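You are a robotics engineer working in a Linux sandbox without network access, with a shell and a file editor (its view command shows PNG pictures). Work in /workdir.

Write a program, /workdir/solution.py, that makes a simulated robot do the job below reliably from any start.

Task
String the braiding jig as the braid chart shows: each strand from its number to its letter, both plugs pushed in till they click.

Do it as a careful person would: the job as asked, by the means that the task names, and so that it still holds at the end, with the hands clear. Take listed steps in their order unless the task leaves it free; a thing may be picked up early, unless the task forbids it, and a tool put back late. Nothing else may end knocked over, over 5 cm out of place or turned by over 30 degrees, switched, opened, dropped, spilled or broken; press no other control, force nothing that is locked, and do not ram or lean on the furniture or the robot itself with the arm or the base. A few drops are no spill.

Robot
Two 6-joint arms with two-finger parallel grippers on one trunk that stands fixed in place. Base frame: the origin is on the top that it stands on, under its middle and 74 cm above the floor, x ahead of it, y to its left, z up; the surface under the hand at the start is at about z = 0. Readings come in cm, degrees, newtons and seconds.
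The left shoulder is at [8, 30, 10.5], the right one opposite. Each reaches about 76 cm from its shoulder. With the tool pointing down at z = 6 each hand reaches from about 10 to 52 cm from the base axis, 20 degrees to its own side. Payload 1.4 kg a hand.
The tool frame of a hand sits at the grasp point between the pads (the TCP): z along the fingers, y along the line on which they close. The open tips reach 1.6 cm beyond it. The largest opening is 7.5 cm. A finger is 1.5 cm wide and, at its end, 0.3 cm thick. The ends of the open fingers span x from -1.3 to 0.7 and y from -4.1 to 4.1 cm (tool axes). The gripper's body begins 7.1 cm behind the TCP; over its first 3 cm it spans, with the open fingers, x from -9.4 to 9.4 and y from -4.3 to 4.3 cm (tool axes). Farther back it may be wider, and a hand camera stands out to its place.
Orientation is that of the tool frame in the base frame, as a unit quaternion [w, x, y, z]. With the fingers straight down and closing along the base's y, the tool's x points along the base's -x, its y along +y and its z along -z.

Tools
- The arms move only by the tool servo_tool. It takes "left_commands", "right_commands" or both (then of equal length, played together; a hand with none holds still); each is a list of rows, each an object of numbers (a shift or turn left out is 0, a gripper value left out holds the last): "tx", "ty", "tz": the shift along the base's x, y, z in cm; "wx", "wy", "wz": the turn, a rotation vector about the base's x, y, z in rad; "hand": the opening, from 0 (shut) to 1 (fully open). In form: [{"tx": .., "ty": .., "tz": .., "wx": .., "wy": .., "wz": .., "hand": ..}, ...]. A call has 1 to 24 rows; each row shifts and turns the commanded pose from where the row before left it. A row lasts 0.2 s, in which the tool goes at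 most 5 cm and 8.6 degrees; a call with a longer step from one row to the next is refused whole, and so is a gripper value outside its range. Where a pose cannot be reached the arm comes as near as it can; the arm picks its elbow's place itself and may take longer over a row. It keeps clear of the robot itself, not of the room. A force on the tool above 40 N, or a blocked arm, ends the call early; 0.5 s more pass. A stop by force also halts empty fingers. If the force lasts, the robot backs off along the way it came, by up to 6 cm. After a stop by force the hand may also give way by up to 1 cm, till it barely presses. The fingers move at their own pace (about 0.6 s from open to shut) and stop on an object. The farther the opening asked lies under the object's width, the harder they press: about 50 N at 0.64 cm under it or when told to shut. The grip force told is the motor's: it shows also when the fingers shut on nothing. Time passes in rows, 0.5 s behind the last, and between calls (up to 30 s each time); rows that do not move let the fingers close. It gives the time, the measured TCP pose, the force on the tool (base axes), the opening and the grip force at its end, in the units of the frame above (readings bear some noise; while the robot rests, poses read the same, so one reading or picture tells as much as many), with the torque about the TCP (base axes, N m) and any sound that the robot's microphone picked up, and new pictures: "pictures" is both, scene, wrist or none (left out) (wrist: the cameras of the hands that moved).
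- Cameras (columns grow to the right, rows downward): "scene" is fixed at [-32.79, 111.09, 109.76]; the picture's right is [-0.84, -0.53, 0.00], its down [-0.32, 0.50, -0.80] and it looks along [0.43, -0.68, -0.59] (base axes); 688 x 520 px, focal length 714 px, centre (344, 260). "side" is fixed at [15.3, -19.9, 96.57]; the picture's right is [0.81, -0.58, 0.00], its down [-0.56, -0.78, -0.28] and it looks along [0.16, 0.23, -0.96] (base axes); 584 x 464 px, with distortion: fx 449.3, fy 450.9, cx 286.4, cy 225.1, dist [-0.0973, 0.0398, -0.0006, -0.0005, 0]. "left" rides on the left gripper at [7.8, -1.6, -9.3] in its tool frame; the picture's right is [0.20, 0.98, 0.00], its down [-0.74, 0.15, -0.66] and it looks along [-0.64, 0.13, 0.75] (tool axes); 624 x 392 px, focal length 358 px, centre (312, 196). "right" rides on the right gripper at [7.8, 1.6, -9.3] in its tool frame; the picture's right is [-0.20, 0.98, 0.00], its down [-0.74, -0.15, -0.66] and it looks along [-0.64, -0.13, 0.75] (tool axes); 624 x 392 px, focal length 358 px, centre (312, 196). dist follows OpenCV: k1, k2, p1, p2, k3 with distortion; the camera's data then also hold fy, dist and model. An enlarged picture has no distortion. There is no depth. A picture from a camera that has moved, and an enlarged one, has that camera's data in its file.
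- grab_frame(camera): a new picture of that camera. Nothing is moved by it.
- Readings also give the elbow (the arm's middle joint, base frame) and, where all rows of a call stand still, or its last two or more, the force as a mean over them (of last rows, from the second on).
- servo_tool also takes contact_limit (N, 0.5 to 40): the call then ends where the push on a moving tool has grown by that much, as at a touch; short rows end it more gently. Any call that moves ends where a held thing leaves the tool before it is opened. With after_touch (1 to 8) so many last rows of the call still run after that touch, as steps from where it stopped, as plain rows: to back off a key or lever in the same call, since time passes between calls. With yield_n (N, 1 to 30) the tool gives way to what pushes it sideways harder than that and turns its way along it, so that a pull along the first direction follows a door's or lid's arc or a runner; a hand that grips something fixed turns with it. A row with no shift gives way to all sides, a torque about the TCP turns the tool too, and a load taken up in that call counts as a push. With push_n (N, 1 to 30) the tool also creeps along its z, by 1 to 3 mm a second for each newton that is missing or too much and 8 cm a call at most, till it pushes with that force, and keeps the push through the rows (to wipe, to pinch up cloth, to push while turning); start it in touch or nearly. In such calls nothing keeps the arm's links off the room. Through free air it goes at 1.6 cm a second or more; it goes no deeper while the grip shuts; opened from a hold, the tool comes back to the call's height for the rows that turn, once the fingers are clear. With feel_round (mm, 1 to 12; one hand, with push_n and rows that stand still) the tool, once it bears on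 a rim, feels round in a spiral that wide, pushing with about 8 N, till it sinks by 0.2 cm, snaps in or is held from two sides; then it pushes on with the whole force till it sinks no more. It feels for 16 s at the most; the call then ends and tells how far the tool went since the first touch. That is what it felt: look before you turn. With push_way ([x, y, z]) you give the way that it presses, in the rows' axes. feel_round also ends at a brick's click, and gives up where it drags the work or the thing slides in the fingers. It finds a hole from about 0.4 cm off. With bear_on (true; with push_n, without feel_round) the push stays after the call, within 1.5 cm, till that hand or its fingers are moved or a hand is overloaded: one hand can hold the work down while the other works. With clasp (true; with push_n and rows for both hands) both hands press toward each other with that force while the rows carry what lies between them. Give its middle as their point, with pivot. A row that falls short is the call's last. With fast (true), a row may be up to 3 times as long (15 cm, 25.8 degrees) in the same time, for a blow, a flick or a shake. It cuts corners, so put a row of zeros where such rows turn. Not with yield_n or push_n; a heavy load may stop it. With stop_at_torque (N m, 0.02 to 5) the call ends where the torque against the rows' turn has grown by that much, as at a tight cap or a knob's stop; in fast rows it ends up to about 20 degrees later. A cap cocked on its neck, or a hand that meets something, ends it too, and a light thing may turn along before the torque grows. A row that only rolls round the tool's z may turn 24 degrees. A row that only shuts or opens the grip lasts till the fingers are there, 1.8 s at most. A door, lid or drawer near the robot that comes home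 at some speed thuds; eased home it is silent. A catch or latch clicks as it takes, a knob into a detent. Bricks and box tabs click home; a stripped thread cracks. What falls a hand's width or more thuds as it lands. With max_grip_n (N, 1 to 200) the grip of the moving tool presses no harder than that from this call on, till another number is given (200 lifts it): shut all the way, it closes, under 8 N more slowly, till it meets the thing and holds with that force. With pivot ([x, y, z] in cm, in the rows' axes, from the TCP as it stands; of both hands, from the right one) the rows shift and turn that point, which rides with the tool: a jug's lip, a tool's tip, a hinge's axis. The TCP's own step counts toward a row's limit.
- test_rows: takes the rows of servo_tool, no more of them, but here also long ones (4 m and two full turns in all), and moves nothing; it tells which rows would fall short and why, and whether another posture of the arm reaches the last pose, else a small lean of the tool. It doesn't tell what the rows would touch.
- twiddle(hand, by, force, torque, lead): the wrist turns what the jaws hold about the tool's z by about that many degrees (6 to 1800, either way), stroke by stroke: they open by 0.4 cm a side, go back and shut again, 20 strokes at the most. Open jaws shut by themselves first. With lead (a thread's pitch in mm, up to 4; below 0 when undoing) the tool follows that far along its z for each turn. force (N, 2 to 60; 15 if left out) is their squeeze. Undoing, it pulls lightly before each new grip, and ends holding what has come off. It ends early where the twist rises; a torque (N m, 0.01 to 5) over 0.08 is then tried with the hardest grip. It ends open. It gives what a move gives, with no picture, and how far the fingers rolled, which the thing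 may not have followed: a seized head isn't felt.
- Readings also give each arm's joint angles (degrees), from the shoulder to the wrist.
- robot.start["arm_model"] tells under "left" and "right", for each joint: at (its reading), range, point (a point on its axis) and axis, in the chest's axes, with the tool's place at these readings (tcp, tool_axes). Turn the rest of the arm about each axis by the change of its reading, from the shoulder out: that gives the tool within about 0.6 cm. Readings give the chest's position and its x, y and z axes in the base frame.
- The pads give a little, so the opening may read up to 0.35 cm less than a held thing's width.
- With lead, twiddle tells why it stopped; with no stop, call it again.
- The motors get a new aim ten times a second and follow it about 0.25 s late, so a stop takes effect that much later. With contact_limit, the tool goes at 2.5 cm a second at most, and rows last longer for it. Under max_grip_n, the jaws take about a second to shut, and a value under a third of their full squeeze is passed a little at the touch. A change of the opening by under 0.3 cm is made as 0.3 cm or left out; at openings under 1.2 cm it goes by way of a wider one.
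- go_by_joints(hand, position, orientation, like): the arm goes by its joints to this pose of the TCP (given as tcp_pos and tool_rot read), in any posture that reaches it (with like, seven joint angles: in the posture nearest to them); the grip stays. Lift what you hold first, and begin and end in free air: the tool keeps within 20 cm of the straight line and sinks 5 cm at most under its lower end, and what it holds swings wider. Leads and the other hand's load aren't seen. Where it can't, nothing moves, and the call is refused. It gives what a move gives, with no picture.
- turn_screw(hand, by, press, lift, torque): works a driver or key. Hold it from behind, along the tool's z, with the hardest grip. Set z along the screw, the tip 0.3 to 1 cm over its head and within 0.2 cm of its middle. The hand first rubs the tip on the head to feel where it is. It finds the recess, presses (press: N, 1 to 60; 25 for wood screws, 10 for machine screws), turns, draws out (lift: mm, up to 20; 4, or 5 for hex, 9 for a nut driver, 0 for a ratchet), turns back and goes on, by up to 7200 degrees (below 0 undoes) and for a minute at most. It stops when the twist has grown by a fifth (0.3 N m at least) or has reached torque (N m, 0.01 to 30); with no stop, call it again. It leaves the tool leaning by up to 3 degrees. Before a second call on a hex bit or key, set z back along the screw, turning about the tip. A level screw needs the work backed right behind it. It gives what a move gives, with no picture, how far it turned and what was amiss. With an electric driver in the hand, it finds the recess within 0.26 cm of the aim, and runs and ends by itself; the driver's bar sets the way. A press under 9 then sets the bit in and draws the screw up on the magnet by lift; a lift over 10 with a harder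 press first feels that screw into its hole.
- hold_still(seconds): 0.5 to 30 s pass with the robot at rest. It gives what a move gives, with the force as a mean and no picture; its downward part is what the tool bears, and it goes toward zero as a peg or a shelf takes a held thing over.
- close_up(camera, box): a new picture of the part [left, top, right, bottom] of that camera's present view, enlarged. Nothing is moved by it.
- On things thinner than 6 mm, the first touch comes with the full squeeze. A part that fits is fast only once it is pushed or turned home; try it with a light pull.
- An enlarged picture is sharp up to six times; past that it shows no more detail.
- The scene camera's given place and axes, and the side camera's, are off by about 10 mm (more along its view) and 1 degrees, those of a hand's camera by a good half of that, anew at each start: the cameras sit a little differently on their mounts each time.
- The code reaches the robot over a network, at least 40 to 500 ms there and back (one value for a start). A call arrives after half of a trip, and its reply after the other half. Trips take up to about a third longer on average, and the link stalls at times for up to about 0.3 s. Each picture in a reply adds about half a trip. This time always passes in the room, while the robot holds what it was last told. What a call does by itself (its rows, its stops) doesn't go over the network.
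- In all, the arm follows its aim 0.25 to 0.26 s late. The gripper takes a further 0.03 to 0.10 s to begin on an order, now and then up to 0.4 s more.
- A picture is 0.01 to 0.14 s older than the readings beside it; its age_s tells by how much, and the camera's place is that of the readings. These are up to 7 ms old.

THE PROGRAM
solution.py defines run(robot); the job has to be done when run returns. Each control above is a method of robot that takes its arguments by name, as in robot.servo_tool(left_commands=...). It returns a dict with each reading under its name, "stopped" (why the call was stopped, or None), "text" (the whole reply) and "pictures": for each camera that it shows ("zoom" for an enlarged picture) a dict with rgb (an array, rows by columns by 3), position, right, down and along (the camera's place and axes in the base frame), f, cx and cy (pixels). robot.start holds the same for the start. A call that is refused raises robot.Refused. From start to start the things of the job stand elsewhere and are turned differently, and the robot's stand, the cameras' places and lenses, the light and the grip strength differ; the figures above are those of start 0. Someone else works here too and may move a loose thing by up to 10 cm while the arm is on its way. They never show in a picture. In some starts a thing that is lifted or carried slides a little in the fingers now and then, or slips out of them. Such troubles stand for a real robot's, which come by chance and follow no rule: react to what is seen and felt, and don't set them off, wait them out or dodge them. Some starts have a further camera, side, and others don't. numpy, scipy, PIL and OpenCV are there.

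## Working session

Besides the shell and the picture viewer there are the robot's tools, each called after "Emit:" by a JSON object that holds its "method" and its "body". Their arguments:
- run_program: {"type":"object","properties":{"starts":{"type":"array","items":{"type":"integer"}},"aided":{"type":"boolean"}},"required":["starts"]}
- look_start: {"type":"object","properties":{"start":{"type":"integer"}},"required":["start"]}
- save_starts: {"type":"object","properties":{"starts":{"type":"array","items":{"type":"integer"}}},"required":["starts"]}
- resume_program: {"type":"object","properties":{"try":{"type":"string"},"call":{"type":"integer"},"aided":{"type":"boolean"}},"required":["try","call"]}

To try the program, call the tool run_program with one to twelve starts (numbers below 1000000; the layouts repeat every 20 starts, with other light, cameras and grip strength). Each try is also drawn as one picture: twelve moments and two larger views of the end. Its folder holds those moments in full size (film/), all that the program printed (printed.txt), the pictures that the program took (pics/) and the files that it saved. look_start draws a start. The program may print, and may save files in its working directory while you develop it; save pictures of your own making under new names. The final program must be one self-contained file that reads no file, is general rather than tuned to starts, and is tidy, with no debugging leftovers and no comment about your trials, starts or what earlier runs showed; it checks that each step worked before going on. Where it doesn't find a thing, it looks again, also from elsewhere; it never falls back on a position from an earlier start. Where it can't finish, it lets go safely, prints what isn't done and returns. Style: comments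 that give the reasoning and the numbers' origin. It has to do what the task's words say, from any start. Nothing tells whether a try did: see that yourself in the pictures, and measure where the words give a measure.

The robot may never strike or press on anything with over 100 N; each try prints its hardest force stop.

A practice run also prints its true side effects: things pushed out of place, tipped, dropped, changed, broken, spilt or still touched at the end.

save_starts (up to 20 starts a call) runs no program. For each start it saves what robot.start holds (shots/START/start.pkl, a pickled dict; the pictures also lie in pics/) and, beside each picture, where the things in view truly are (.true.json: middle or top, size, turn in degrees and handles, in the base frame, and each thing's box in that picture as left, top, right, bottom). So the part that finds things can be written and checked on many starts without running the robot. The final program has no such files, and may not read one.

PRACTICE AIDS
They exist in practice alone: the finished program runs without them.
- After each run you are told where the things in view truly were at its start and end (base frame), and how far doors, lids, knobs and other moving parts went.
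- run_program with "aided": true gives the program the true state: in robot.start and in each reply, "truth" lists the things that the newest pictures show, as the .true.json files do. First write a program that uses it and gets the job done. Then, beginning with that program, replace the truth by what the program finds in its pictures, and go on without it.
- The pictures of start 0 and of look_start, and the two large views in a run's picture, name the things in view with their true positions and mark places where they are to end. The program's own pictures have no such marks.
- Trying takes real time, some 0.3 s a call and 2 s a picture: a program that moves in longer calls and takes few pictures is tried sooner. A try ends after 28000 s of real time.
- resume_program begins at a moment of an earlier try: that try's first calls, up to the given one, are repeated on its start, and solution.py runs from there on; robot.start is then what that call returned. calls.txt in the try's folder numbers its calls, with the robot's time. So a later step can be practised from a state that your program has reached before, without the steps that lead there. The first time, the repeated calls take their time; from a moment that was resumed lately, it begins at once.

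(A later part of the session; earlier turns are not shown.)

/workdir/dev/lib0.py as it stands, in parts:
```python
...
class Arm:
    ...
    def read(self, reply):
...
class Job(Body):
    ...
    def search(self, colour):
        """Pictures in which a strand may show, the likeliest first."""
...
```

```bash
cd /workdir/dev; cat p3_vision.py
```

```text
# ---------------------------------------------------------------- colours and plugs

COLOURS = ("orange", "green", "blue", "yellow")

# A plug's body and pin as rings (place along the axis from the front face, radius), cm, measured
# in enlarged pictures.
BODY = np.array([(0.0, 0.54), (-0.11, 0.64), (-2.6, 0.64), (-3.3, 0.3)])
PIN = np.array([(0.0, 0.27), (0.7, 0.27), (0.9, 0.15)])
PLUG_RADIUS = 0.65
PIN_LENGTH = 0.9


def colour_score(rgb, colour):
    """Above 0 where a pixel has the strand's colour.

    Log ratios of the channels do not change with brightness or shadow. All wood here lies within
    red/green 0.1..0.6 and green/blue 0.2..0.9; each strand lies well outside, in its own direction.
    """
    smooth = cv2.GaussianBlur(rgb.astype(np.float32), (0, 0), 0.7)
    log = np.log(smooth + 6)   # the 6 keeps the grain in near-black pixels from looking coloured
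    rg, gb = log[..., 0] - log[..., 1], log[..., 1] - log[..., 2]
    score = {"orange": lambda: np.minimum(rg - 0.75, gb - 0.2),
             "green": lambda: np.minimum(-rg - 0.1, gb - 0.25),
             "blue": lambda: np.minimum(-gb - 0.12, 0.1 - rg),
             "yellow": lambda: np.minimum(gb - np.minimum(1.5 * rg + 0.55, 1.2), np.minimum(rg - 0.05, 0.8 - rg))}[colour]()
    return np.minimum(score, (smooth.max(-1) - 20) / 20)


class Plug:
    """A plug's pose: the middle of its front face and the way its pin points."""

    def __init__(self, face, axis):
        self.face, self.axis = np.asarray(face, float), unit(np.asarray(axis, float))

    def at(self, along):
        return self.face + along * self.axis

    def moved(self, R, t):
        return Plug(R @ self.face + t, R @ self.axis)

    def frame(self, eye):
        """Columns: the axis, the way across it towards the eye, and the third."""
        side = unit(np.cross(self.axis, eye - self.face))
        return np.column_stack([self.axis, np.cross(side, self.axis), side])


def ring_points(rings, angles):
    return np.array([(s, r * np.cos(a), r * np.sin(a)) for s, r in rings for a in angles])


def plug_edges(view, plug):
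    """Where the plug shows edges: points (its own frame), their normals in the picture, and on which
    side its colour lies (1 against the normal, -1 along it, 0 both or neither)."""
    frame = plug.frame(view.pos)

    def pixels_of(points):
        return view.project(plug.face + points @ frame.T)

    def curve(corners):
        """Points every 0.08 cm along a line through the corners."""
        along = np.r_[0, np.cumsum(np.linalg.norm(np.diff(corners, axis=0), axis=1))]
        points = np.column_stack([np.interp(np.arange(0, along[-1], 0.08), along, c) for c in corners.T])
        tangent = np.gradient(pixels_of(points), axis=0)
        return points, tangent[:, ::-1] * [1, -1] / (np.linalg.norm(tangent, axis=1, keepdims=True) + 1e-9)

    def silhouette(rings):
        points = ring_points(rings, np.linspace(0, 2 * np.pi, 48, endpoint=False))
        corners = points[cv2.convexHull(pixels_of(points).astype(np.float32), returnPoints=False)[:, 0]]
        return *curve(np.vstack([corners, corners[:1]])), pixels_of(corners).astype(np.float32)

    def within(points, polygon):
        return np.array([cv2.pointPolygonTest(polygon, tuple(p), False) > 0 for p in pixels_of(points)])

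    body, body_normals, body_outline = silhouette(BODY)
    pin, pin_normals, pin_outline = silhouette(PIN)
    on_body = within(pin, body_outline)
    if plug.axis @ (view.pos - plug.face) > 0:   # the front shows: the pin before it, and the chamfer's two rims
        free = ~within(body, pin_outline) & (body[:, 0] > BODY[-1, 0] + 0.05)
        parts = [(pin, pin_normals, -1.0 * on_body)]
        parts += [(*curve(ring_points([ring], np.linspace(-1.2, 1.2, 20))), 0.0) for ring in BODY[:2]]
    else:
        free = body[:, 0] > BODY[-1, 0] + 0.05   # the cord leaves the last ring
        parts = [(pin[~on_body], pin_normals[~on_body], 0.0)]
    parts.append((body[free], body_normals[free], 1.0))
    return [np.concatenate(c) for c in zip(*[(p, n, np.zeros(len(p)) + side) for p, n, side in parts])]


def edge_offsets(image, pixels, normals, reach, sides=None):
    """How far (px) along each normal the image's clearest edge within reach lies, and its contrast."""
    steps = np.arange(-np.ceil(reach) - 1, np.ceil(reach) + 1.1, 0.5)
    grid = (pixels[:, None] + steps[:, None] * normals[:, None]).astype(np.float32)
    profile = cv2.remap(image, grid[..., 0], grid[..., 1], cv2.INTER_LINEAR, borderMode=cv2.BORDER_REPLICATE)
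    change, steps = profile[:, :-4] - profile[:, 4:], steps[2:-2]
    contrast = np.linalg.norm(change, axis=-1) if sides is None else np.maximum(change * sides[:, None], 0)
    best = (contrast * np.exp(-(steps / reach) ** 2)).argmax(1)
    peak = contrast[np.arange(len(best)), best]
    weight = np.maximum(contrast - 0.6 * peak[:, None], 0) * (np.abs(steps - steps[best][:, None]) < 2.1) + 1e-9
    return weight @ steps / weight.sum(1), peak


def fit_plug(view, colour, guess, loose=1.0, slant=0.25, length=9.0):
    """Fit the plug's edges. Its known size gives the distance, so this needs no table plane.

    loose (cm) and slant (rad) tell how far the guess may be off; only `length` cm behind the front
    face are used. Returns the plug and the share of its coloured outline that was found.
    """
    patch = cv2.GaussianBlur((colour_score(view.rgb, colour) > 0).astype(np.float32), (0, 0), 0.8)
    light = np.sqrt(cv2.GaussianBlur(view.rgb.astype(np.float32), (0, 0), 0.7))
    scale = view.f / np.linalg.norm(guess.face - view.pos)   # pixels a cm
    across = guess.frame(view.pos)[:, 1:]

    def plug_of(x):
        axis = unit(guess.axis + across @ x[3:])
        return Plug(guess.at(-1.3) + x[:3] + 1.3 * axis, axis)

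    def pixels_of(x, points):
        plug = plug_of(x)
        return view.project(plug.face + points @ plug.frame(view.pos).T)

    def measure(x, reach, by_colour):
        points, normals, sides = plug_edges(view, plug_of(x))
        pixels = pixels_of(x, points)
        use = (points[:, 0] > -length) & view.inside(pixels, 3) & ((sides != 0) | (not by_colour))
        if use.sum() < 15:
            raise LookupError
        offsets, contrast = edge_offsets(patch if by_colour else light, pixels[use], normals[use],
                                         reach, sides[use] if by_colour else None)
        return points[use], normals[use], pixels[use] + offsets[:, None] * normals[use], np.minimum(contrast / 0.4, 1)

    def refine(x, reaches, by_colour):
        for reach in np.maximum(scale * np.array(reaches), 2):
            points, normals, edges, weight = measure(x, reach, by_colour)
            x = least_squares(lambda x: np.r_[weight * ((pixels_of(x, points) - edges) * normals).sum(1) / (0.4 * reach),
                                              x[:3] / loose, x[3:] / slant], x, loss="cauchy", max_nfev=6).x
        return x

    # The colour patch cannot be mistaken, so it leads from afar. But gloss and shade eat into it, so
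    # the last rounds go by sharp changes of brightness, from several starts; the best covered wins.
    try:
        rough = refine(np.zeros(5), (0.7, 0.4, 0.25, 0.12), True)
        starts = (rough, np.zeros(5), np.r_[rough[:3], 0, 0])
        fits = [refine(x, (0.15, 0.1, 0.06, 0.04, 0.03), False) for x in starts]
        best = max(fits, key=lambda x: measure(x, max(0.015 * scale, 0.8), False)[3].mean()
                   + 0.5 * measure(x, max(0.1 * scale, 2), True)[3].mean())
        return plug_of(best), measure(best, max(0.1 * scale, 2), True)[3].mean()
    except LookupError:   # the plug is out of the picture
        return guess, 0.0


def find_plugs(view, colour, floor):
    """The plugs of a colour in a picture.

    floor(pixels) gives the points where a plug seen there would lie (NaN where none can).
    """
    patch = cv2.morphologyEx((colour_score(view.rgb, colour) > 0).astype(np.uint8), cv2.MORPH_CLOSE, np.ones((3, 3)))
    rows, columns = np.nonzero(patch)
    points = floor(np.column_stack([columns, rows]))
    radius = cv2.distanceTransform(patch, cv2.DIST_L2, 5)[rows, columns] * ((points - view.pos) @ view.R[:, 2]) / view.f
    thick = np.zeros_like(patch)
    thick[rows, columns] = radius > 0.42   # between the cord's 0.22 and the plug's 0.65
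    count, labels = cv2.connectedComponents(cv2.dilate(thick, np.ones((3, 3))))
    found = []
    for i in range(1, count):
        core = points[(labels[rows, columns] == i) & (radius > 0.42)]
        if len(core) < 12:
            continue
        middle = core.mean(0)
        # The cord tells the plug's line and its rear end: it leaves the body straight.
        offsets = (points - middle) * [1, 1, 0]
        distance = np.linalg.norm(offsets, axis=1)
        near = offsets[(distance > 2.6) & (distance < 4.2)]
        line = np.linalg.svd(offsets[distance < 2.4], full_matrices=False)[2][0]
        cord = [np.sum(near @ way > 0.85 * np.linalg.norm(near, axis=1)) for way in (line, -line)]
        if max(cord) >= 5:
            axis = -line if cord[0] > cord[1] else line
            plug, share = fit_plug(view, colour, Plug(middle + 1.35 * axis, axis), loose=0.5, slant=0.15)
            # From afar its size tells the distance only within a tenth; what it lies on tells it better.
            lying = floor(view.project([plug.at(-1.35)]))[0]
            if share > 0.5 and np.isfinite(lying[2]):
                found.append(plug if plug.at(-1.35)[2] > lying[2] + 2 else Plug(lying + 1.35 * plug.axis, plug.axis))
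    return found


DEBUG = {}  #DBG

# ---------------------------------------------------------------- the jig

# A rail's frame: origin amid its four sockets on the inner face, x towards 1 or A, z up, y as the
# base's. The figures (cm) were triangulated from close views of the rails.
SOCKET_X = np.array([6.0, 2.0, -2.0, -6.0])
RAIL_TOP = 1.51          # over the sockets
ARROW_Y = 0.72           # an arrow mark's centroid, from the inner face
GLYPHS = {1: [(-0.09, 1.30), (-0.03, 1.32), (0.0, 1.25), (-0.01, 1.23)],     # centroids of 1..4 and
          -1: [(-0.04, 1.26), (0.02, 1.22), (0.02, 1.17), (0.03, 1.22)]}     # A..D, from their arrows
SOCKET_Z = 3.3           # over the table


class Rail:
    """Pose of the number rail (side 1) or the letter rail (side -1)."""

    def __init__(self, side, origin, R=np.eye(3)):
        self.side, self.origin, self.R = side, np.asarray(origin, float), R

    def socket(self, k):
        return self.origin + SOCKET_X[k] * self.R[:, 0]

    @property
    def inward(self):
        """The way a plug is pushed."""
        return self.side * self.R[:, 1]

    def marks(self):
        """The four arrows, then the four glyphs, in the rail's frame."""
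        glyphs = np.array(GLYPHS[self.side])
        x = np.r_[SOCKET_X, SOCKET_X + glyphs[:, 0]]
        y = self.side * (ARROW_Y + np.r_[np.zeros(4), glyphs[:, 1]])
        return np.column_stack([x, y, np.full(8, RAIL_TOP)])


def dark_marks(view, rail, slack):
    """Small dark spots on the rail's top plane: centroids (rail frame) and areas (cm2)."""
    res = 20   # pixels a cm
    x, y = np.meshgrid(np.arange(-9 - slack, 9 + slack, 1 / res),
                       rail.side * 1.5 + np.arange(-3 - slack, 3 + slack, 1 / res), indexing="ij")
    grid = np.stack([x, y, np.full_like(x, RAIL_TOP)], -1)
    world = grid @ rail.R.T + rail.origin
    grey = cv2.GaussianBlur(view.sample(view.rgb, world)[..., :2].astype(np.float32).sum(-1), (0, 0), 0.7) + 2
    # Closing over 0.95 cm wipes out the print and leaves the wood with its shadows.
    dark = 1 - grey / cv2.morphologyEx(grey, cv2.MORPH_CLOSE, cv2.getStructuringElement(cv2.MORPH_ELLIPSE, (19, 19)))
    inside = view.inside(view.project(world), 2)
    count, labels, stats, _ = cv2.connectedComponentsWithStats((dark > 0.4).astype(np.uint8))
    centres, areas = [], []
    for i in range(1, count):
        left, top, w, h, size = stats[i]
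        box = np.s_[top - 4:top + h + 4, left - 4:left + w + 4]
        if size < 15 or max(w, h) > 3 * res or min(left, top) < 4 or not inside[box].all():
            continue
        spot = labels[box] == i
        depth = np.percentile(dark[box][spot], 80)
        weight = np.clip(2 * dark[box] / depth - 0.5, 0, 1) * ndimage.binary_dilation(spot, iterations=2)
        if depth > 0.5:
            centres.append(np.tensordot(weight, grid[box]) / weight.sum())
            areas.append(weight.sum() / res ** 2)
    return np.array(centres).reshape(-1, 3), np.array(areas)


def find_rail(view, guess, slack):
    """The rail's pose from its marks, or None; the guess may be off by slack (cm).

    The marks repeat every 4 cm, so with a slack over half of that all four arrows must show. With
    a slack under 1 cm the guess keeps its turn, and two arrows are enough.
    """
    centres, areas = dark_marks(view, guess, slack)
    seen = centres[:, 0] + 1j * centres[:, 1]
    marks = guess.marks()
    model = marks[:, 0] + 1j * marks[:, 1]
    is_arrow, is_glyph = (areas > 0.1) & (areas < 0.42), (areas > 0.5) & (areas < 1.7)
    wrong_kind = ~np.vstack([np.tile(is_arrow, (4, 1)), np.tile(is_glyph, (4, 1))])
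    best = None
    for i, j in itertools.permutations(np.flatnonzero(is_arrow), 2):
        for a, b in itertools.combinations(range(4), 2):
            zoom = (seen[i] - seen[j]) / (model[a] - model[b])
            shift = (seen[i] + seen[j] - model[a] - model[b]) / 2
            if abs(zoom - 1) > min(0.1 * slack + 0.03, 0.35) or abs(shift.real) > slack or abs(shift.imag) > 1.5 * slack:
                continue
            distance = np.abs((seen[i] + zoom * (model - model[a]))[:, None] - seen) + 9 * wrong_kind
            hit = distance.min(1) < 0.35
            score = hit.sum() - distance.min(1)[hit].sum() / 2
            enough = slack < 1 or hit[4:].any() and (hit.sum() >= 4 if slack <= 2 else hit[:4].all() and hit.sum() >= 7)
            if enough and (best is None or score > best[0]):
                best = score, marks[hit], centres[distance.argmin(1)[hit]]
    if best is None:
        return None
    points, pixels = best[1], view.project(best[2] @ guess.R.T + guess.origin)

    def rail_of(x):
        return Rail(guess.side, guess.origin + x[:3], rot(x[3:]) @ guess.R)

    def misses(x):
        rail = rail_of(x)
        return view.project(points @ rail.R.T + rail.origin) - pixels

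    # Clean marks fit to about 0.1 px; one that a finger or a cord cuts into is dropped.
    turn, fewest = (0.004, 3) if slack < 1 else (0.05, 5)
    while True:
        x = least_squares(lambda x: np.r_[misses(x).ravel() / 0.1, x[:3] / 3, x[3:] / turn], np.zeros(6), method="lm").x
        miss = np.linalg.norm(misses(x), axis=1)
        if miss.max() < 0.4:
            DEBUG.update(marks=len(points), miss=miss.max())  #DBG
            return rail_of(x)
        if len(points) <= fewest:
            return None
        points, pixels = np.delete(points, miss.argmax(), 0), np.delete(pixels, miss.argmax(), 0)


# ---------------------------------------------------------------- the hand's camera

def fingertips(width):
    """The two fingertips' front corners, as they show to the hand's camera (tool frame)."""
    return np.array([[0.62, y * (width / 2 + 0.15), 1.6] for y in (-1, 1)])


def camera_shift(view, arm):
    """How far the camera truly sits from its given place (camera axes), from the open fingertips."""
    tips = fingertips(arm.width) @ arm.R.T + arm.p
    red = view.rgb[..., 0].copy()
    for colour in COLOURS:   # a dark strand behind a finger must not pass for a part of it
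        red[cv2.dilate((colour_score(view.rgb, colour) > 0).astype(np.uint8), np.ones((3, 3))) > 0] = 200
    red = cv2.GaussianBlur(red.astype(np.float32), (0, 0), 0.8)
    pixels = []
    for u, v in view.project(tips).astype(int):
        if not view.inside(np.array([u, v]), 70):
            return None
        window = red[v - 70:v + 90, u - 70:u + 70]
        dark = window < (np.percentile(window, 4) + np.median(window[:60])) / 2
        count, labels = cv2.connectedComponents(dark.astype(np.uint8), connectivity=4)
        if not dark[-20:].any():
            return None
        rows, columns = np.nonzero(labels == 1 + np.bincount(labels[-20:].ravel(), minlength=count)[1:].argmax())
        end = rows <= rows.min() + 5
        pixels.append((columns[end].mean() + u - 70, rows[end].mean() + v - 73))
    fit = least_squares(lambda x: (view.project(tips - view.R @ x) - pixels).ravel(), np.zeros(3))
    return fit.x if np.abs(fit.fun).max() < 1.5 and np.linalg.norm(fit.x) < 2.2 else None


# ---------------------------------------------------------------- the chart and the heap

CHART_CENTRE = np.array([26.0, 0.0, 13.3])   # from the table under the jig's middle
CHART_UP = np.array([0.58, 0.0, 0.81])       # it leans back by 36 degrees


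def read_chart(view, centre):
    """{colour: (number's place, letter's place)}, each 0..3, or None if the picture does not tell.

    Each strand is a straight line of its colour from the numbers (left, 1 on top) to the letters (A on top).
    """
    across, up = np.meshgrid(np.arange(-15, 15, 0.1), np.arange(-13, 13, 0.1))
    face = view.sample(view.rgb, centre + across[..., None] * [0, 1, 0] + up[..., None] * CHART_UP)
    ends = []
    for colour in COLOURS:
        mask = cv2.morphologyEx((colour_score(face, colour) > 0).astype(np.uint8), cv2.MORPH_OPEN, np.ones((2, 2))) > 0
        points = np.column_stack([across[mask], up[mask]])
        if len(points) < 200:
            return None
        dx, dy, x, y = cv2.fitLine(points.astype(np.float32), cv2.DIST_L1, 0, 0.01, 0.01).ravel()
        points = points[np.abs((points - [x, y]) @ [-dy, dx]) < 1.8]
        right, left = np.percentile(points[:, 0], [1, 99])
        ends.append([points[np.abs(points[:, 0] - end) < 0.6].mean(0) for end in (left, right)])
    places = []
    for column in np.swapaxes(ends, 0, 1):
        order = np.argsort(-column[:, 1])
        steps = np.diff(column[order], axis=0)
        # Four ends in an even column; else a line is hidden or cut off, or something else was taken for it.
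        if np.abs(steps - steps.mean(0)).max() > 1.2 or steps[:, 1].mean() > -2.5:
            return None
        places.append(np.argsort(order).tolist())
    return dict(zip(COLOURS, zip(*places)))


def covered_strands(views):
    """The colours that another strand lies across: there the upper one fills a gap in the lower one."""
    over = np.zeros((len(COLOURS),) * 2)
    for view in views:
        rows, columns = np.indices(view.rgb.shape[:2])
        near = np.linalg.norm(view.on_plane(np.dstack([columns, rows]), 0) - view.pos, axis=-1) < 35
        masks = [cv2.morphologyEx(((colour_score(view.rgb, colour) > 0) & near).astype(np.uint8), cv2.MORPH_OPEN, np.ones((3, 3)))
                 for colour in COLOURS]
        gaps = [cv2.morphologyEx(mask, cv2.MORPH_CLOSE, np.ones((21, 21))) - mask for mask in masks]
        over += [[np.count_nonzero(upper & gap) for gap in gaps] for upper in masks]
    note("over", over.astype(int).tolist())  #DBG
    return {colour for colour, lead in zip(COLOURS, (over - over.T).max(0)) if lead > 5}
```

```bash
cd /workdir/dev; cat lg.py dbg.py pv.py; cat t_lay.py | head -60; cat e8.py; ls; ls ../runs ../shots
```

```text
import pickle,glob,json
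import numpy as np
np.set_printoptions(precision=2,suppress=True,linewidth=170)
def load(run,start=None):
    d=sorted(glob.glob(f'/workdir/runs/{run:03d}_start{start if start is not None else "*"}'))[0]
    return pickle.load(open(d+'/log.pkl','rb'))
def shot(i): return pickle.load(open(f'/workdir/shots/{i}/start.pkl','rb'))
def truth(i):
    T={}
    for f in glob.glob(f'/workdir/shots/{i}/pics/*.true.json'):
        for t in json.load(open(f))['things']: T[(t['name'],tuple(t['centre']))]=t
    return list(T.values())
OFFS={0:(0,0),1:(0,-5),12:(-10,0),15:(-5,5),19:(-5,-5),**{i:(0,5) for i in (2,3,5,6)},**{i:(-5,0) for i in (4,11,17,18)},**{i:(0,-5) for i in (7,8,9,10,13,14,16)}}
def jig(i): return 38+OFFS[i%20][0],OFFS[i%20][1]
from lg import *
from lib0 import *
import lib0
lib0.note=lambda *a,**k:print(*a)
def draw_plug(v,plug,crop=None,size=400):
    pts=plug_edges(v,plug)[0]; c=v.project(plug.face+pts@plug.frame(v.pos).T); lo,hi=c.min(0),c.max(0); m=(lo+hi)/2; h=(hi-lo).max()*.65
    if crop: m=v.project(plug.face); h=crop*v.f/np.linalg.norm(plug.face-v.pos)
    k=size/(2*h); A=np.array([[k,0,size/2-k*m[0]],[0,k,size/2-k*m[1]]])
    im=cv2.warpAffine(v.rgb,A,(size,size),flags=cv2.INTER_CUBIC)
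    T=lambda p:(p*k+A[:,2])
    for p in T(c): cv2.circle(im,tuple((p*16).astype(int).tolist()),16,(255,255,255),-1,cv2.LINE_AA,4)
    return im
def sheet(ims,cols,name='m'):
    ims=list(ims)
    while len(ims)%cols: ims.append(0*ims[0])
    cv2.imwrite(f'/workdir/tmp/{name}.png',np.vstack([np.hstack(ims[i:i+cols]) for i in range(0,len(ims),cols)])[...,::-1])
def text(im,s,y=14): cv2.putText(im,s,(3,y),0,.45,(0,0,0),3);cv2.putText(im,s,(3,y),0,.45,(255,255,0),1);return im
def toolpose(o,h):
    w,x,y,z=o[h+'_tool_rot'];return np.array(o[h+'_tcp_pos']),Rotation.from_quat([x,y,z,w]).as_matrix()
def plot(series,w=700,h=180,lines=True,title=''):
    im=np.full((h,w,3),255,np.uint8)
    X=np.concatenate([np.asarray(s[0],float) for s in series]);Y=np.concatenate([np.asarray(s[1],float) for s in series])
    x0,x1,y0,y1=X.min(),X.max()+1e-9,Y.min(),Y.max()+1e-9
    T=lambda x,y:(int(40+(x-x0)/(x1-x0)*(w-50)),int(h-15-(y-y0)/(y1-y0)*(h-25)))
    for y in np.linspace(y0,y1,5): cv2.line(im,T(x0,y),T(x1,y),(220,220,220));cv2.putText(im,'%.2f'%y,(0,T(x0,y)[1]),0,.33,(0,0,0))
    for x in np.linspace(x0,x1,5): cv2.putText(im,'%.1f'%x,(T(x,y0)[0]-15,h-2),0,.33,(0,0,0))
    if x0<0<x1: cv2.line(im,T(0,y0),T(0,y1),(150,150,150))
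    for s,c in zip(series,[(0,0,255),(255,80,0),(0,150,0),(150,0,150),(0,0,0)]):
        P=[T(x,y) for x,y in zip(*s)]
        for p in P: cv2.circle(im,p,2,c,-1)
        if lines: cv2.polylines(im,[np.array(P)],False,c,1,cv2.LINE_AA)
    cv2.putText(im,title,(50,12),0,.4,(0,0,0))
    return im
# pv.py RUN START COLS SCALE idx...  : pictures of logged calls (note index = len(LOG) after the call)
from dbg import *
import sys
L=load(int(sys.argv[1]),sys.argv[2]); ims=[]; sc=float(sys.argv[4])
for i in sys.argv[5:]:
    cam=i.split(':')[1] if ':' in i else None; i=int(i.split(':')[0])
    for k,p in L[i-1][3].get('pictures',{}).items():
        if cam and not k.startswith(cam): continue
        im=cv2.resize(p['rgb'],(int(624*sc),int(392*sc)),interpolation=cv2.INTER_AREA if sc<=1 else cv2.INTER_CUBIC); ims.append(text(im,f'{i} {k}'))
sheet(ims,int(sys.argv[3]))
from dbg import *
C=dict(orange=(255,90,0),green=(0,150,0),blue=(0,60,220),yellow=(220,180,0))
ims=[]
for i in range(20):
    T=truth(i); im=np.full((270,340,3),255,np.uint8); P=lambda x,y:(int(170-y*3.8),int(260-x*3.8))
    xc,yc=jig(i)
    cv2.rectangle(im,P(xc-9.2,yc-14),P(xc+9.2,yc+14),(120,80,50),1); cv2.line(im,P(xc+16.5,yc-21),P(xc+16.5,yc+21),(0,0,0))
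    for y in (-30,30): cv2.circle(im,P(6,y),15,(0,0,0))
    cv2.circle(im,P(0,0),19,(0,0,0))
    for c in C:
        pl=[t for t in T if t['name']==c+' cord plug']
        for t in pl:
            u=heading(t['yaw']+90)*2.1;p=np.array(t['centre']);cv2.line(im,P(*(p-u)[:2]),P(*(p+u)[:2]),C[c],4)
        if len(pl)==2: cv2.line(im,P(*pl[0]['centre'][:2]),P(*pl[1]['centre'][:2]),C[c],1,cv2.LINE_AA)
    for t in T:
        if 'bead' in t['name'] and 'leaf' not in t['name']: cv2.circle(im,P(*t['centre'][:2]),4,(150,0,150))
    cv2.rectangle(im,(0,0),(339,269),(200,200,200));ims.append(text(im,f'{i} {xc:.0f} {yc:.0f}'))
sheet(ims,4)
def run(robot):
    robot=Logged(robot); j=Job(robot); a=j.arms[0]
    j.rails={a:Rail(1,[32.9,11.5,3.4]),j.arms[1]:Rail(-1,[32.9,-11.1,3.4])}
    held=Plug([1.55,0,.9],[1,0,0]); m=np.array([32.5,.5,0])
    def tr():
        o=robot.grab_frame(camera='scene')
        T=[t for t in o['truth'] if t['name']=='orange cord plug']; T.sort(key=lambda t:np.linalg.norm(t['centre']-a.p))
        return (np.array(T[1]['centre'])-m, round(T[1]['yaw']),round(T[1]['tilt'])) if len(T)>1 else None
    for k,az,d,low in [(0,-150,20,20),(0,-160,20,20),(0,-160,20,15),(1,-140,20,20),(1,-152,20,20),(1,-152,20,15),(2,-133,20,20),(2,-145,20,20),(2,-145,20,15),(3,-135,20,20)]:
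        way=heading(az); level=tool(max(az,-145))
        p=(j.rails[a].socket(k)+d*way)*[1,1,0]+31*UP
        j.carry(a,p,a.leaning(p,level),curved=True,step=1.5); t0=tr()
        p=p*[1,1,0]+low*UP
        j.carry(a,p,a.leaning(p,level),step=1.5); t1=tr()
        p,R=j.aimed(a,held,k,-1,4.5)
        j.carry(a,p-[(SOCKET_X[k]+2)/2,0,0],R,step=1.5); t2=tr()
        j.carry(a,*j.aimed(a,held,k,2,2.5),step=1); t3=tr()
        j.carry(a,*j.aimed(a,held,k,.6,0),step=1); t4=tr()
        print(k,az,d,low,*[str(t).replace('array','') for t in (t0,t1,t2,t3,t4)])
        j.carry(a,*j.aimed(a,held,k,2,6),step=2)
base0.py
cover.py
cover2.py
cover3.py
dbg.py
e1.py
e2.py
e3.py
e4.py
e5.py
e6.py
e7.py
e8.py
e9.py
kin.py
lg.py
lib0.py
mk.sh
mklib.sh
mont.py
p1_geom.py
p2_arm.py
p3_vision.py
p4_body.py
p5_job.py
pv.py
st.py
t_ba.py
t_c.py
t_cam.py
t_col.py
t_f.py
t_fit.py
t_k.py
t_lay.py
t_marks.py
t_r.py
t_reach.py
t_sv.py
t_tips.py
x_bot.py
x_dev.py
x_model.py
../runs:
002_start11
003_start11
004_start11
004_start12
004_start13
004_start3
004_start5
004_start8
005_start11
006_start11
007_start11
008_start11
009_start11
010_start11
011_start0
011_start10
011_start12
011_start14
011_start15
011_start3
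011_start4
011_start8
012_start11
012_start2
013_start11
013_start2
013_start7
014_start11
015_start0
015_start12
015_start19
015_start5
016_start0
016_start10
016_start12
016_start3
016_start8

../shots:
0
1
10
11
12
13
14
15
16
17
18
19
2
3
4
5
6
7
8
9
```

View /workdir/start0/pics/000_side.png

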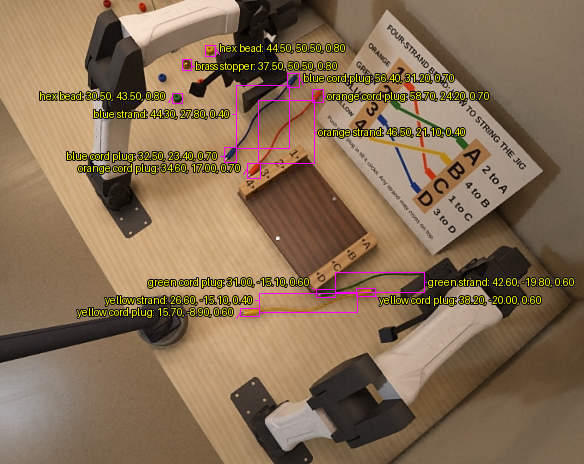

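```bash
cd /workdir/dev; python t_lay.py; cp ../tmp/m.png ../tmp/layouts.png
cat > st.py <<'EOF'
# st.py RUN [width] [max lines] : digest of notes
import sys,glob,re
W=int(sys.argv[2]) if len(sys.argv)>2 else 150; M=int(sys.argv[3]) if len(sys.argv)>3 else 10
for d in sorted(glob.glob(f'/workdir/runs/{int(sys.argv[1]):03d}_start*')):
    N=open(d+'/notes.txt').read().split('\n'); print('##',d.split('/')[-1],open(d+'/printed.txt').read().strip().split('\n')[-1][:150])
    F=[re.search(r'push (\S+)',l)[1] for l in N if l.endswith(' snap') and 'push' in l]; print('   snaps at',' '.join(F))
    out=[];seen=set()
    for l in N:
        if 'stops so far' in l or 'hardest press' in l: continue
        if any(w in l for w in ('SETBACK','>>','push -1 ','chart None','order','NB ')):
            key=re.sub(r'[-\d\. ]+','',l)[:60]
            if key not in seen or 'SETBACK' in l: out.append(l[:W])
            seen.add(key)
    for l in out[:M]: print('  ',l)
    if len(out)>M: print('   ...',len(out)-M,'more')
EOF
python st.py 16 130 6
```

```text
## 016_start0 seated 5 {'orange': 4, 'green': 12, 'yellow': 3, 'blue': 12}
   snaps at 19 19 16 16 19
   [11] order ['orange', 'green', 'yellow', 'blue']
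   [43] SETBACK the orange plug is not where it was seen
   [47] SETBACK the orange plug is not where it was seen
   [80] SETBACK the fingers did not close on the green plug alone
   [102] SETBACK the fingers did not close on the green plug alone
   [124] SETBACK the fingers did not close on the green plug alone
   ... 21 more
## 016_start10 seated 7 {'orange': 2, 'green': 2, 'yellow': 2, 'blue': 12}
   snaps at 16 16 19 16 19 16 16
   [11] order ['orange', 'green', 'yellow', 'blue']
   [205] SETBACK the fingers did not close on the blue plug alone
   [217] SETBACK the fingers did not close on the blue plug alone
   [229] SETBACK the fingers did not close on the blue plug alone
   [241] SETBACK the fingers did not close on the blue plug alone
   [253] SETBACK the fingers did not close on the blue plug alone
   ... 6 more
## 016_start12 seated 5 {'orange': 3, 'green': 7, 'yellow': 12, 'blue': 12}
   snaps at 16 19 16 19 19
   [12] order ['orange', 'green', 'yellow', 'blue']
   [43] SETBACK the orange plug is not where it was seen
   [90]    >> ['right hand out of reach, approached as far as the arm can: row 5 (row 5: joint 4 at its end (1 is at the shoulder); s
   [91]   push -1 [-0.01  0.07  0.01] [-1.1   0.73  0.09] None None
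   [113] SETBACK the right hand did not get there: out of reach
   [117] SETBACK the right hand did not get there: out of reach
   ... 27 more
## 016_start3 <run_path>.Setback: the right hand did not get there: out of reach
   snaps at 16 16 16 16 19 19 16
   [12] order ['green', 'yellow', 'blue', 'orange']
   [116] SETBACK the blue plug is not where it was seen
   [121] SETBACK the blue plug is not where it was seen
   [131] SETBACK the left hand did not get there: stopped in row 9 (left hand): the force on the tool passed its limit at 41 N (the r
   [203] SETBACK the orange plug is not where it was seen
   [234] SETBACK the orange plug is not where it was seen
   ... 10 more
## 016_start8 seated 6 {'orange': 2, 'green': 4, 'yellow': 12, 'blue': 2}
   snaps at 16 16 16 19 16 19
   [11] order ['orange', 'green', 'yellow', 'blue']
   [89]   push -1 [ 0.02  1.96 -0.08] [ 0.22 -0.39  0.49] [-1.37, -2.07, -0.23] None
   [130] SETBACK the green plug did not click
   [139] SETBACK the green plug is not where it was seen
   [193]    >> ["right hand out of reach, approached as far as the arm can: row 6 (row 6: the arm would meet the robot's body; short 
   [194] SETBACK the yellow plug is out of reach
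   ... 11 more
```

View /workdir/tmp/layouts.png

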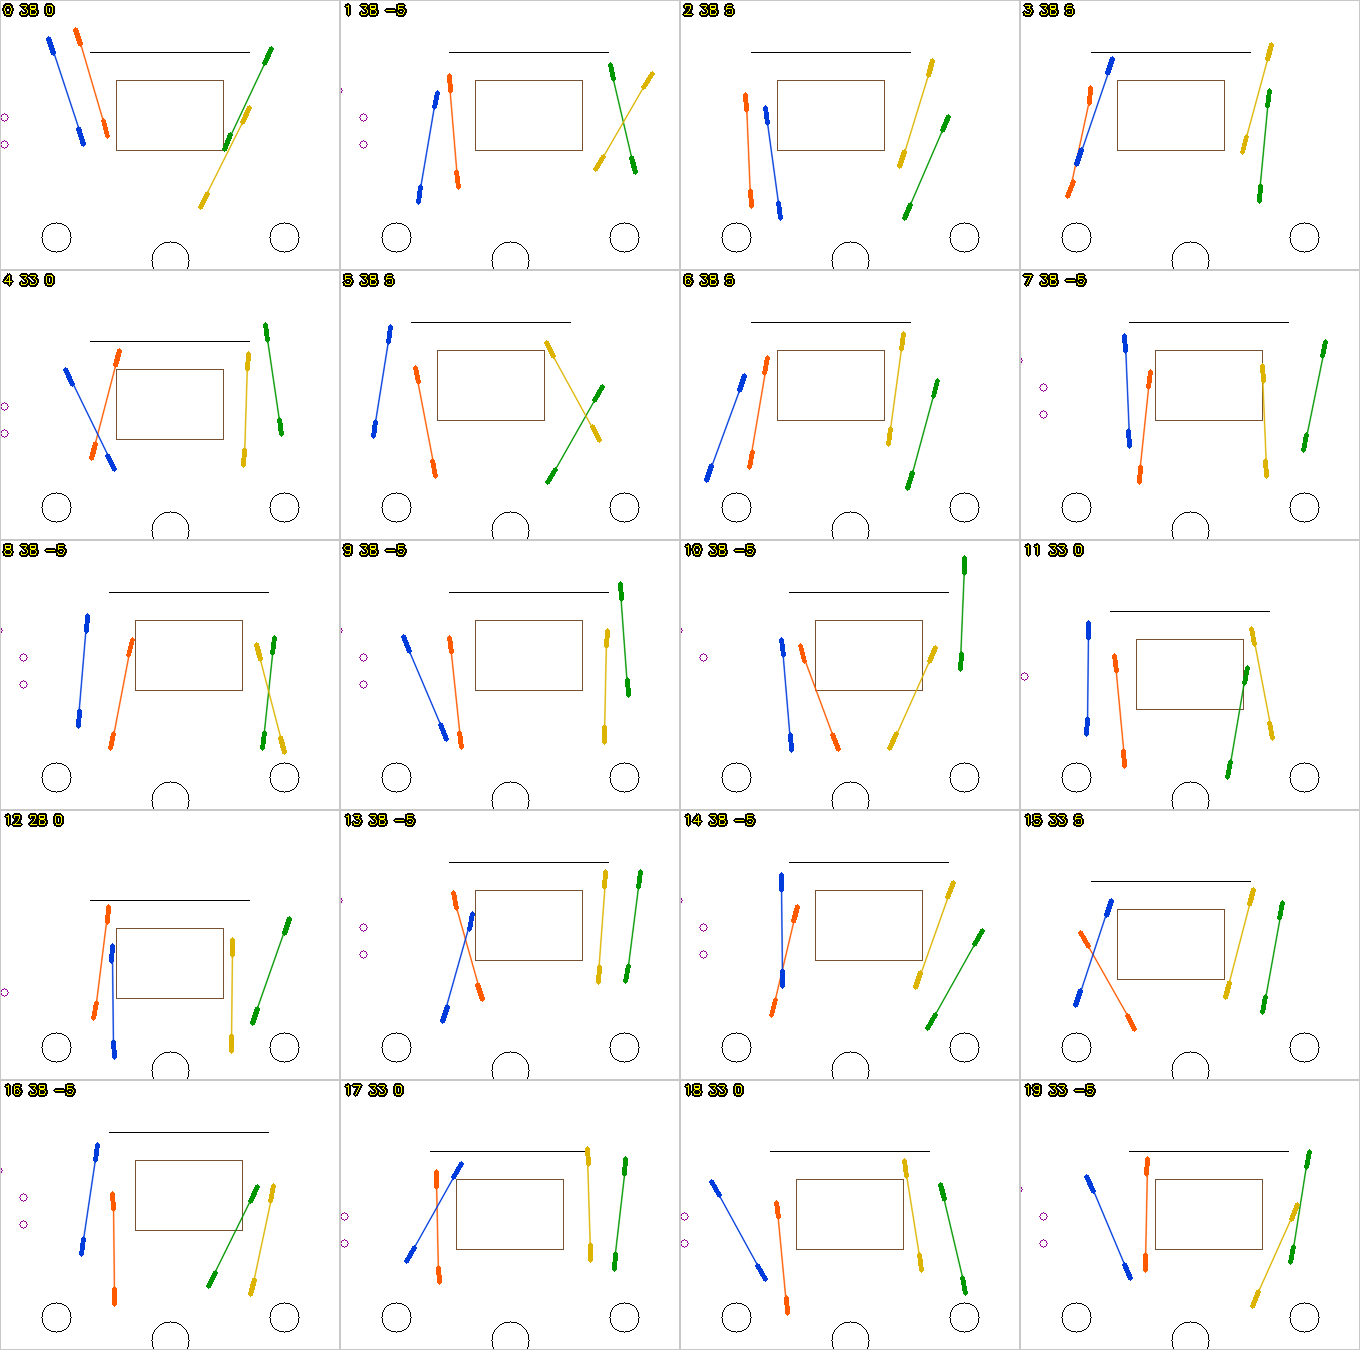

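```bash
cd /workdir/runs; ls 016_start10 016_start10/film | head -40; grep -E "==|SETBACK|touch|width" 016_start10/notes.txt | cut -c1-170 | head -40
```

```text
016_start10:
calls.txt
film
film.png
log.pkl
notes.txt
pics
printed.txt
solution.py

016_start10/film:
00_0s.png
01_27s.png
02_53s.png
03_83s.png
04_108s.png
05_138s.png
06_174s.png
07_217s.png
08_271s.png
09_357s.png
10_442s.png
11_539s.png
[11] == orange 28 left True 0 0 [13.18  4.59  0.71] [-24.51   8.91   0.71] -157
[19] touch False [1.61 0.02 0.99] [ 1.    0.   -0.03] [0.06 0.02 1.04] [0.  0.1 5.4]
[20] width 1.18
[40] == orange 26 right True 0 0 [ 25.33 -11.33   0.34] [-12.55  -6.9    0.34] -156
[47] touch False [ 1.56 -0.    1.04] [ 0.99 -0.    0.13] [0.02 0.   0.83] [0.2 0.5 3.7]
[48] width 1.18
[63] == green 29 right True 0 0 [ 34.34 -29.46   0.57] [ -3.83 -25.1    0.57] -179
[70] touch False [1.41 0.02 0.92] [ 1.   -0.   -0.05] [-0.14  0.02  0.99] [-0.6  0.   5.4]
[71] width 1.15
[93] == green 30 left True 0 0 [25.78  2.67  0.24] [-12.32   7.06   0.24] 157
[100] touch True [1.44 0.03 1.7 ] [ 0.98 -0.    0.17] [-0.08  0.04  1.43] [0.7 0.1 0.1]
[101] width 1.18
[116] == yellow 23 right True 0 0 [ 13.69 -11.8    0.67] [-24.44  -7.39   0.67] 155
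[124] touch True [1.56 0.01 1.08] [ 1.    0.   -0.03] [0.01 0.01 1.13] [1.  1.  0.8]
[125] width 1.18
[146] == yellow 177 left True 0 0 [26.53  7.7   0.12] [-11.6   12.08   0.12] 136
[153] touch True [1.66 0.49 1.3 ] [ 0.99 -0.    0.12] [0.12 0.49 1.11] [-0.4  0.1 -0.3]
[154] width 1.18
[169] == blue 20 left True 0 0 [13.38 16.73  0.57] [-24.81  21.17   0.57] -175
[176] touch True [ 1.56 -0.06  1.04] [ 1.   -0.   -0.04] [ 0.01 -0.06  1.1 ] [0.  0.1 1. ]
[177] width 1.15
[197] == blue 173 right True 0 0 [ 26.31 -19.15   0.67] [-11.78 -14.73   0.67] -121
[204] touch True [ 0.98 -0.46  3.9 ] [0.99 0.   0.16] [-0.55 -0.46  3.65] [-0.7 -0.6  0.3]
[205] width 0.0
[205] SETBACK the fingers did not close on the blue plug alone
[209] == blue 173 right True 0 0 [ 26.38 -19.2    0.72] [-11.72 -14.78   0.72] -119
[216] touch True [ 0.89 -0.37  3.83] [ 0.99 -0.    0.17] [-0.64 -0.37  3.57] [ 0.7  0.6 -0.1]
[217] width 0.0
[217] SETBACK the fingers did not close on the blue plug alone
[221] == blue 173 right True 0 0 [ 26.34 -19.24   0.67] [-11.76 -14.82   0.67] -119
[228] touch True [ 0.72 -0.6   3.64] [0.99 0.   0.17] [-0.81 -0.6   3.38] [-0.7 -1.1  0.5]
[229] width 0.0
[229] SETBACK the fingers did not close on the blue plug alone
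[233] == blue 173 right True 0 0 [ 26.24 -19.14   0.58] [-11.86 -14.72   0.58] -122
[240] touch True [ 0.86 -0.33  3.91] [ 0.99 -0.    0.17] [-0.67 -0.32  3.64] [0.3 0.5 1. ]
[241] width 0.0
[241] SETBACK the fingers did not close on the blue plug alone
[245] == blue 173 right True 0 0 [ 26.34 -19.16   0.65] [-11.75 -14.74   0.65] -120
[252] touch True [ 0.97 -0.46  3.91] [0.99 0.   0.17] [-0.56 -0.46  3.65] [ 0.  -0.1 -0.5]
[253] width 0.0
```

View /workdir/runs/016_start10/film.png

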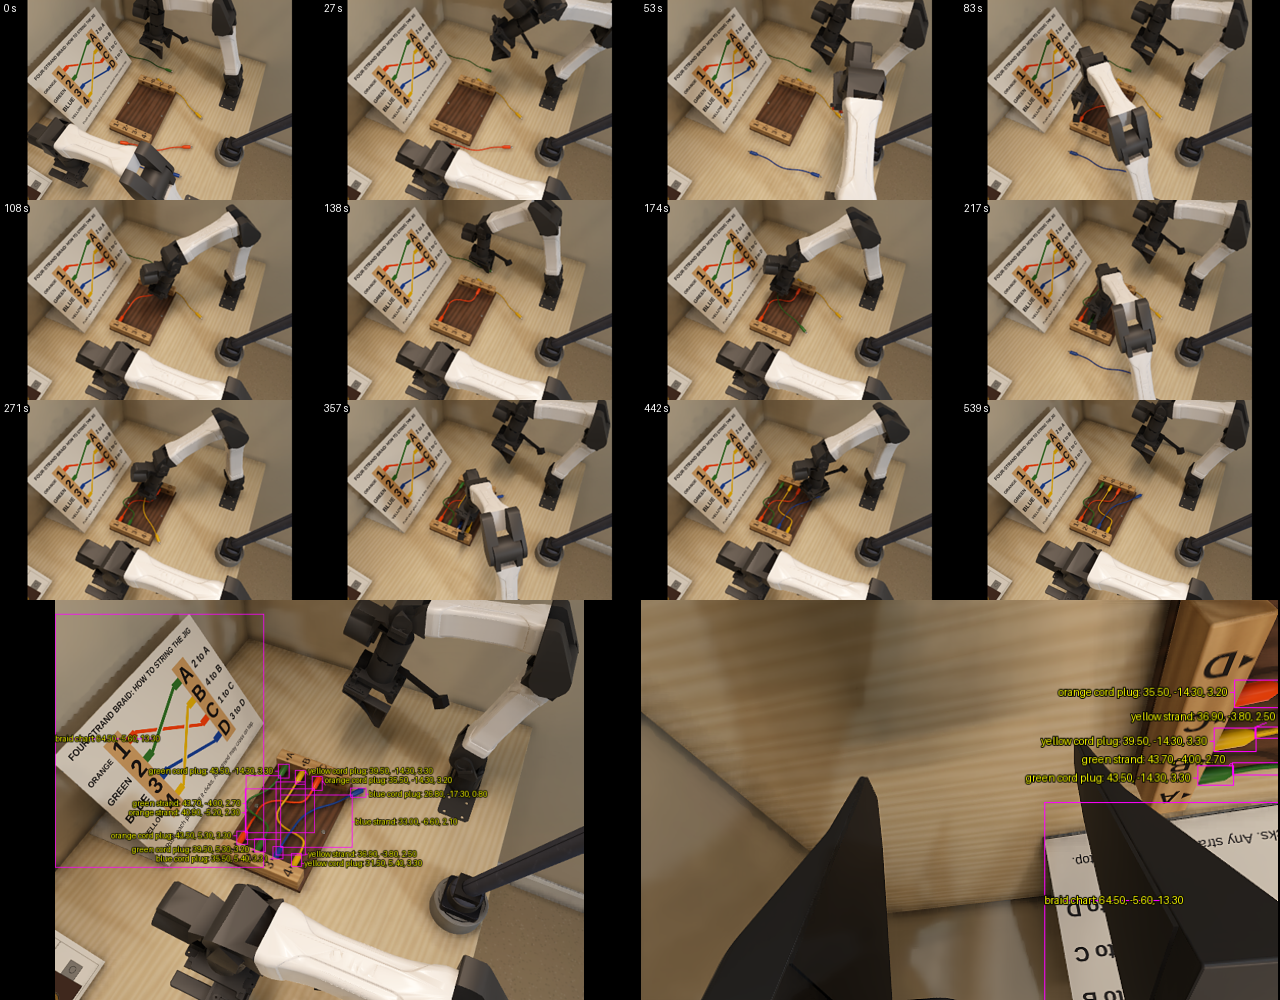

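```bash
cd /workdir/dev; python pv.py 16 10 2 1 39 40 92 93 145 146 196 197 2>&1 | tail -3; sed -n '/^\[169\]/,/^\[205\]/p' ../runs/016_start10/notes.txt | cut -c1-150
```

```text
[169]    l to [31.06  5.36 12.5 ] err [ 0.1   0.07 -0.41] [ 0.82  0.17 -0.04]
[169] == blue 20 left True 0 0 [13.38 16.73  0.57] [-24.81  21.17   0.57] -175
[170]    l to [14.92 16.87 10.61] err [0.2  0.04 0.56] [ 1.21 -1.32  0.39]
[170] first look [(([ 0.38,  0.09, -0.24]), -2), (([25.88,  1.6 ,  0.08]), 178)]
[171] test every row is in reach
[172]    l to [15.26 16.9   4.65] err [-0.09  0.03 -0.2 ] [1.01 0.71 0.14]
[173] hover 3 0.99 [ 1.06 -0.4   3.8 ] [ 1.   -0.   -0.03] [14.09 16.54  0.65]
[174]    l to [15.63 16.62  3.34] err [0.01 0.07 0.01] [-0.01  0.23 -0.32]
[175] hover 1.8 0.99 [ 1.57 -0.16  2.63] [ 1.   -0.01 -0.03] [14.07 16.45  0.72]
[176] touch True [ 1.56 -0.06  1.04] [ 1.   -0.   -0.04] [ 0.01 -0.06  1.1 ] [0.  0.1 1. ]
[177] width 1.15
[178]    l to [15.57 16.65  5.26] err [-0.02  0.06  0.02] [ 0.12 -0.11 -0.23]
[179]    l to [15.55 16.71 12.5 ] err [-0.04  0.07 -0.39] [1.   1.06 0.24]
[180]    l to [17.68 13.77 29.  ] err [-0.33  0.02  0.4 ] [-1.47  0.93 -1.09]
[181]    l to [21.41 -4.49 31.  ] err [ 0.45 -0.2  -0.43] [-0.01 -0.01 -0.02]
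[182]    l to [21.41 -4.49 20.  ] err [-0.2   0.22  0.26] [-0.12  0.23  0.09]
[183]    l to [36.06  5.74  8.87] err [ 0.27 -0.44  0.41] [-0.57 -1.27 -0.35]
[183] rail (6, ([38.08,  7.5 ,  3.08]), ([ 3.07,  1.99, -0.97]))
[184]    l to [35.71  3.07  6.48] err [ 0.01  0.23 -0.39] [1.01 0.42 0.07]
[185]    l to [35.72  3.27  3.99] err [-0.29 -0.1  -0.04] [ 0.02  0.69 -0.46]
[186] held 0.98 [1.58 0.01 0.91] [ 1.    0.01 -0.03]
[187]    l to [35.77  4.24  3.89] err [0.23 0.24 0.07] [-0.05 -0.49  0.21]
[187] rail (8, ([38.21,  7.2 ,  3.24]), ([ 2.9 ,  2.2 , -1.21]))
[188]    l to [35.91  4.66  4.11] err [-0.11  0.05 -0.14] [0.28 0.4  0.08]
[188]  gap 0.1 [-0.11 -0.05 -0.14]
[189]   push 6 [0.09 0.81 0.23] [ 0.02 -0.65 -0.25] [0.07, -7.6, -0.46] None
[190]   push 12 [0.16 1.17 0.26] [ 0.32 -0.49  0.04] [-0.95, -11.56, -2.24] None
[191]   push 16 [0.2  1.74 0.29] [0.81 0.07 0.68] [-0.53, -14.35, -1.69] snap
[194]    l to [35.04  5.85  7.62] err [0.08 0.44 0.19] [ 0.57 -0.09 -0.01]
[195]    l to [35.12  6.29 12.5 ] err [-0.01 -0.14 -0.46] [0.64 0.16 0.09]
[196]    l to [26.98 30.   14.  ] err [-0.    0.07  0.54] [ 0.45 -1.24  0.15]
[197]    r to [ 24.1  -13.42  14.  ] err [ 0.43  0.13 -0.26] [-0.41 -0.73  0.81]
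[197] == blue 173 right True 0 0 [ 26.31 -19.15   0.67] [-11.78 -14.73   0.67] -121
[198]    r to [ 27.11 -17.82  10.6 ] err [-0.04 -0.21 -0.07] [-0.14 -0.21  0.07]
[198] first look [(([-0.16,  0.18, -0.35]), 2)]
[199] test every row is in reach
[200]    r to [ 26.87 -17.65   4.65] err [-0.02  0.07  0.39] [ 0.18 -0.3  -0.06]
[201] hover 3 0.99 [ 1.5  -0.07  4.28] [0.99 0.   0.15] [ 26.21 -18.91   0.75]
[202]    r to [ 26.95 -17.57   3.74] err [-0.23 -0.19  0.87] [0.2  0.12 0.26]
[203] hover 1.8 0.98 [ 1.3  -0.24  3.88] [0.99 0.01 0.15] [ 26.3  -19.     0.73]
[204] touch True [ 0.98 -0.46  3.9 ] [0.99 0.   0.16] [-0.55 -0.46  3.65] [-0.7 -0.6  0.3]
[205] width 0.0
```

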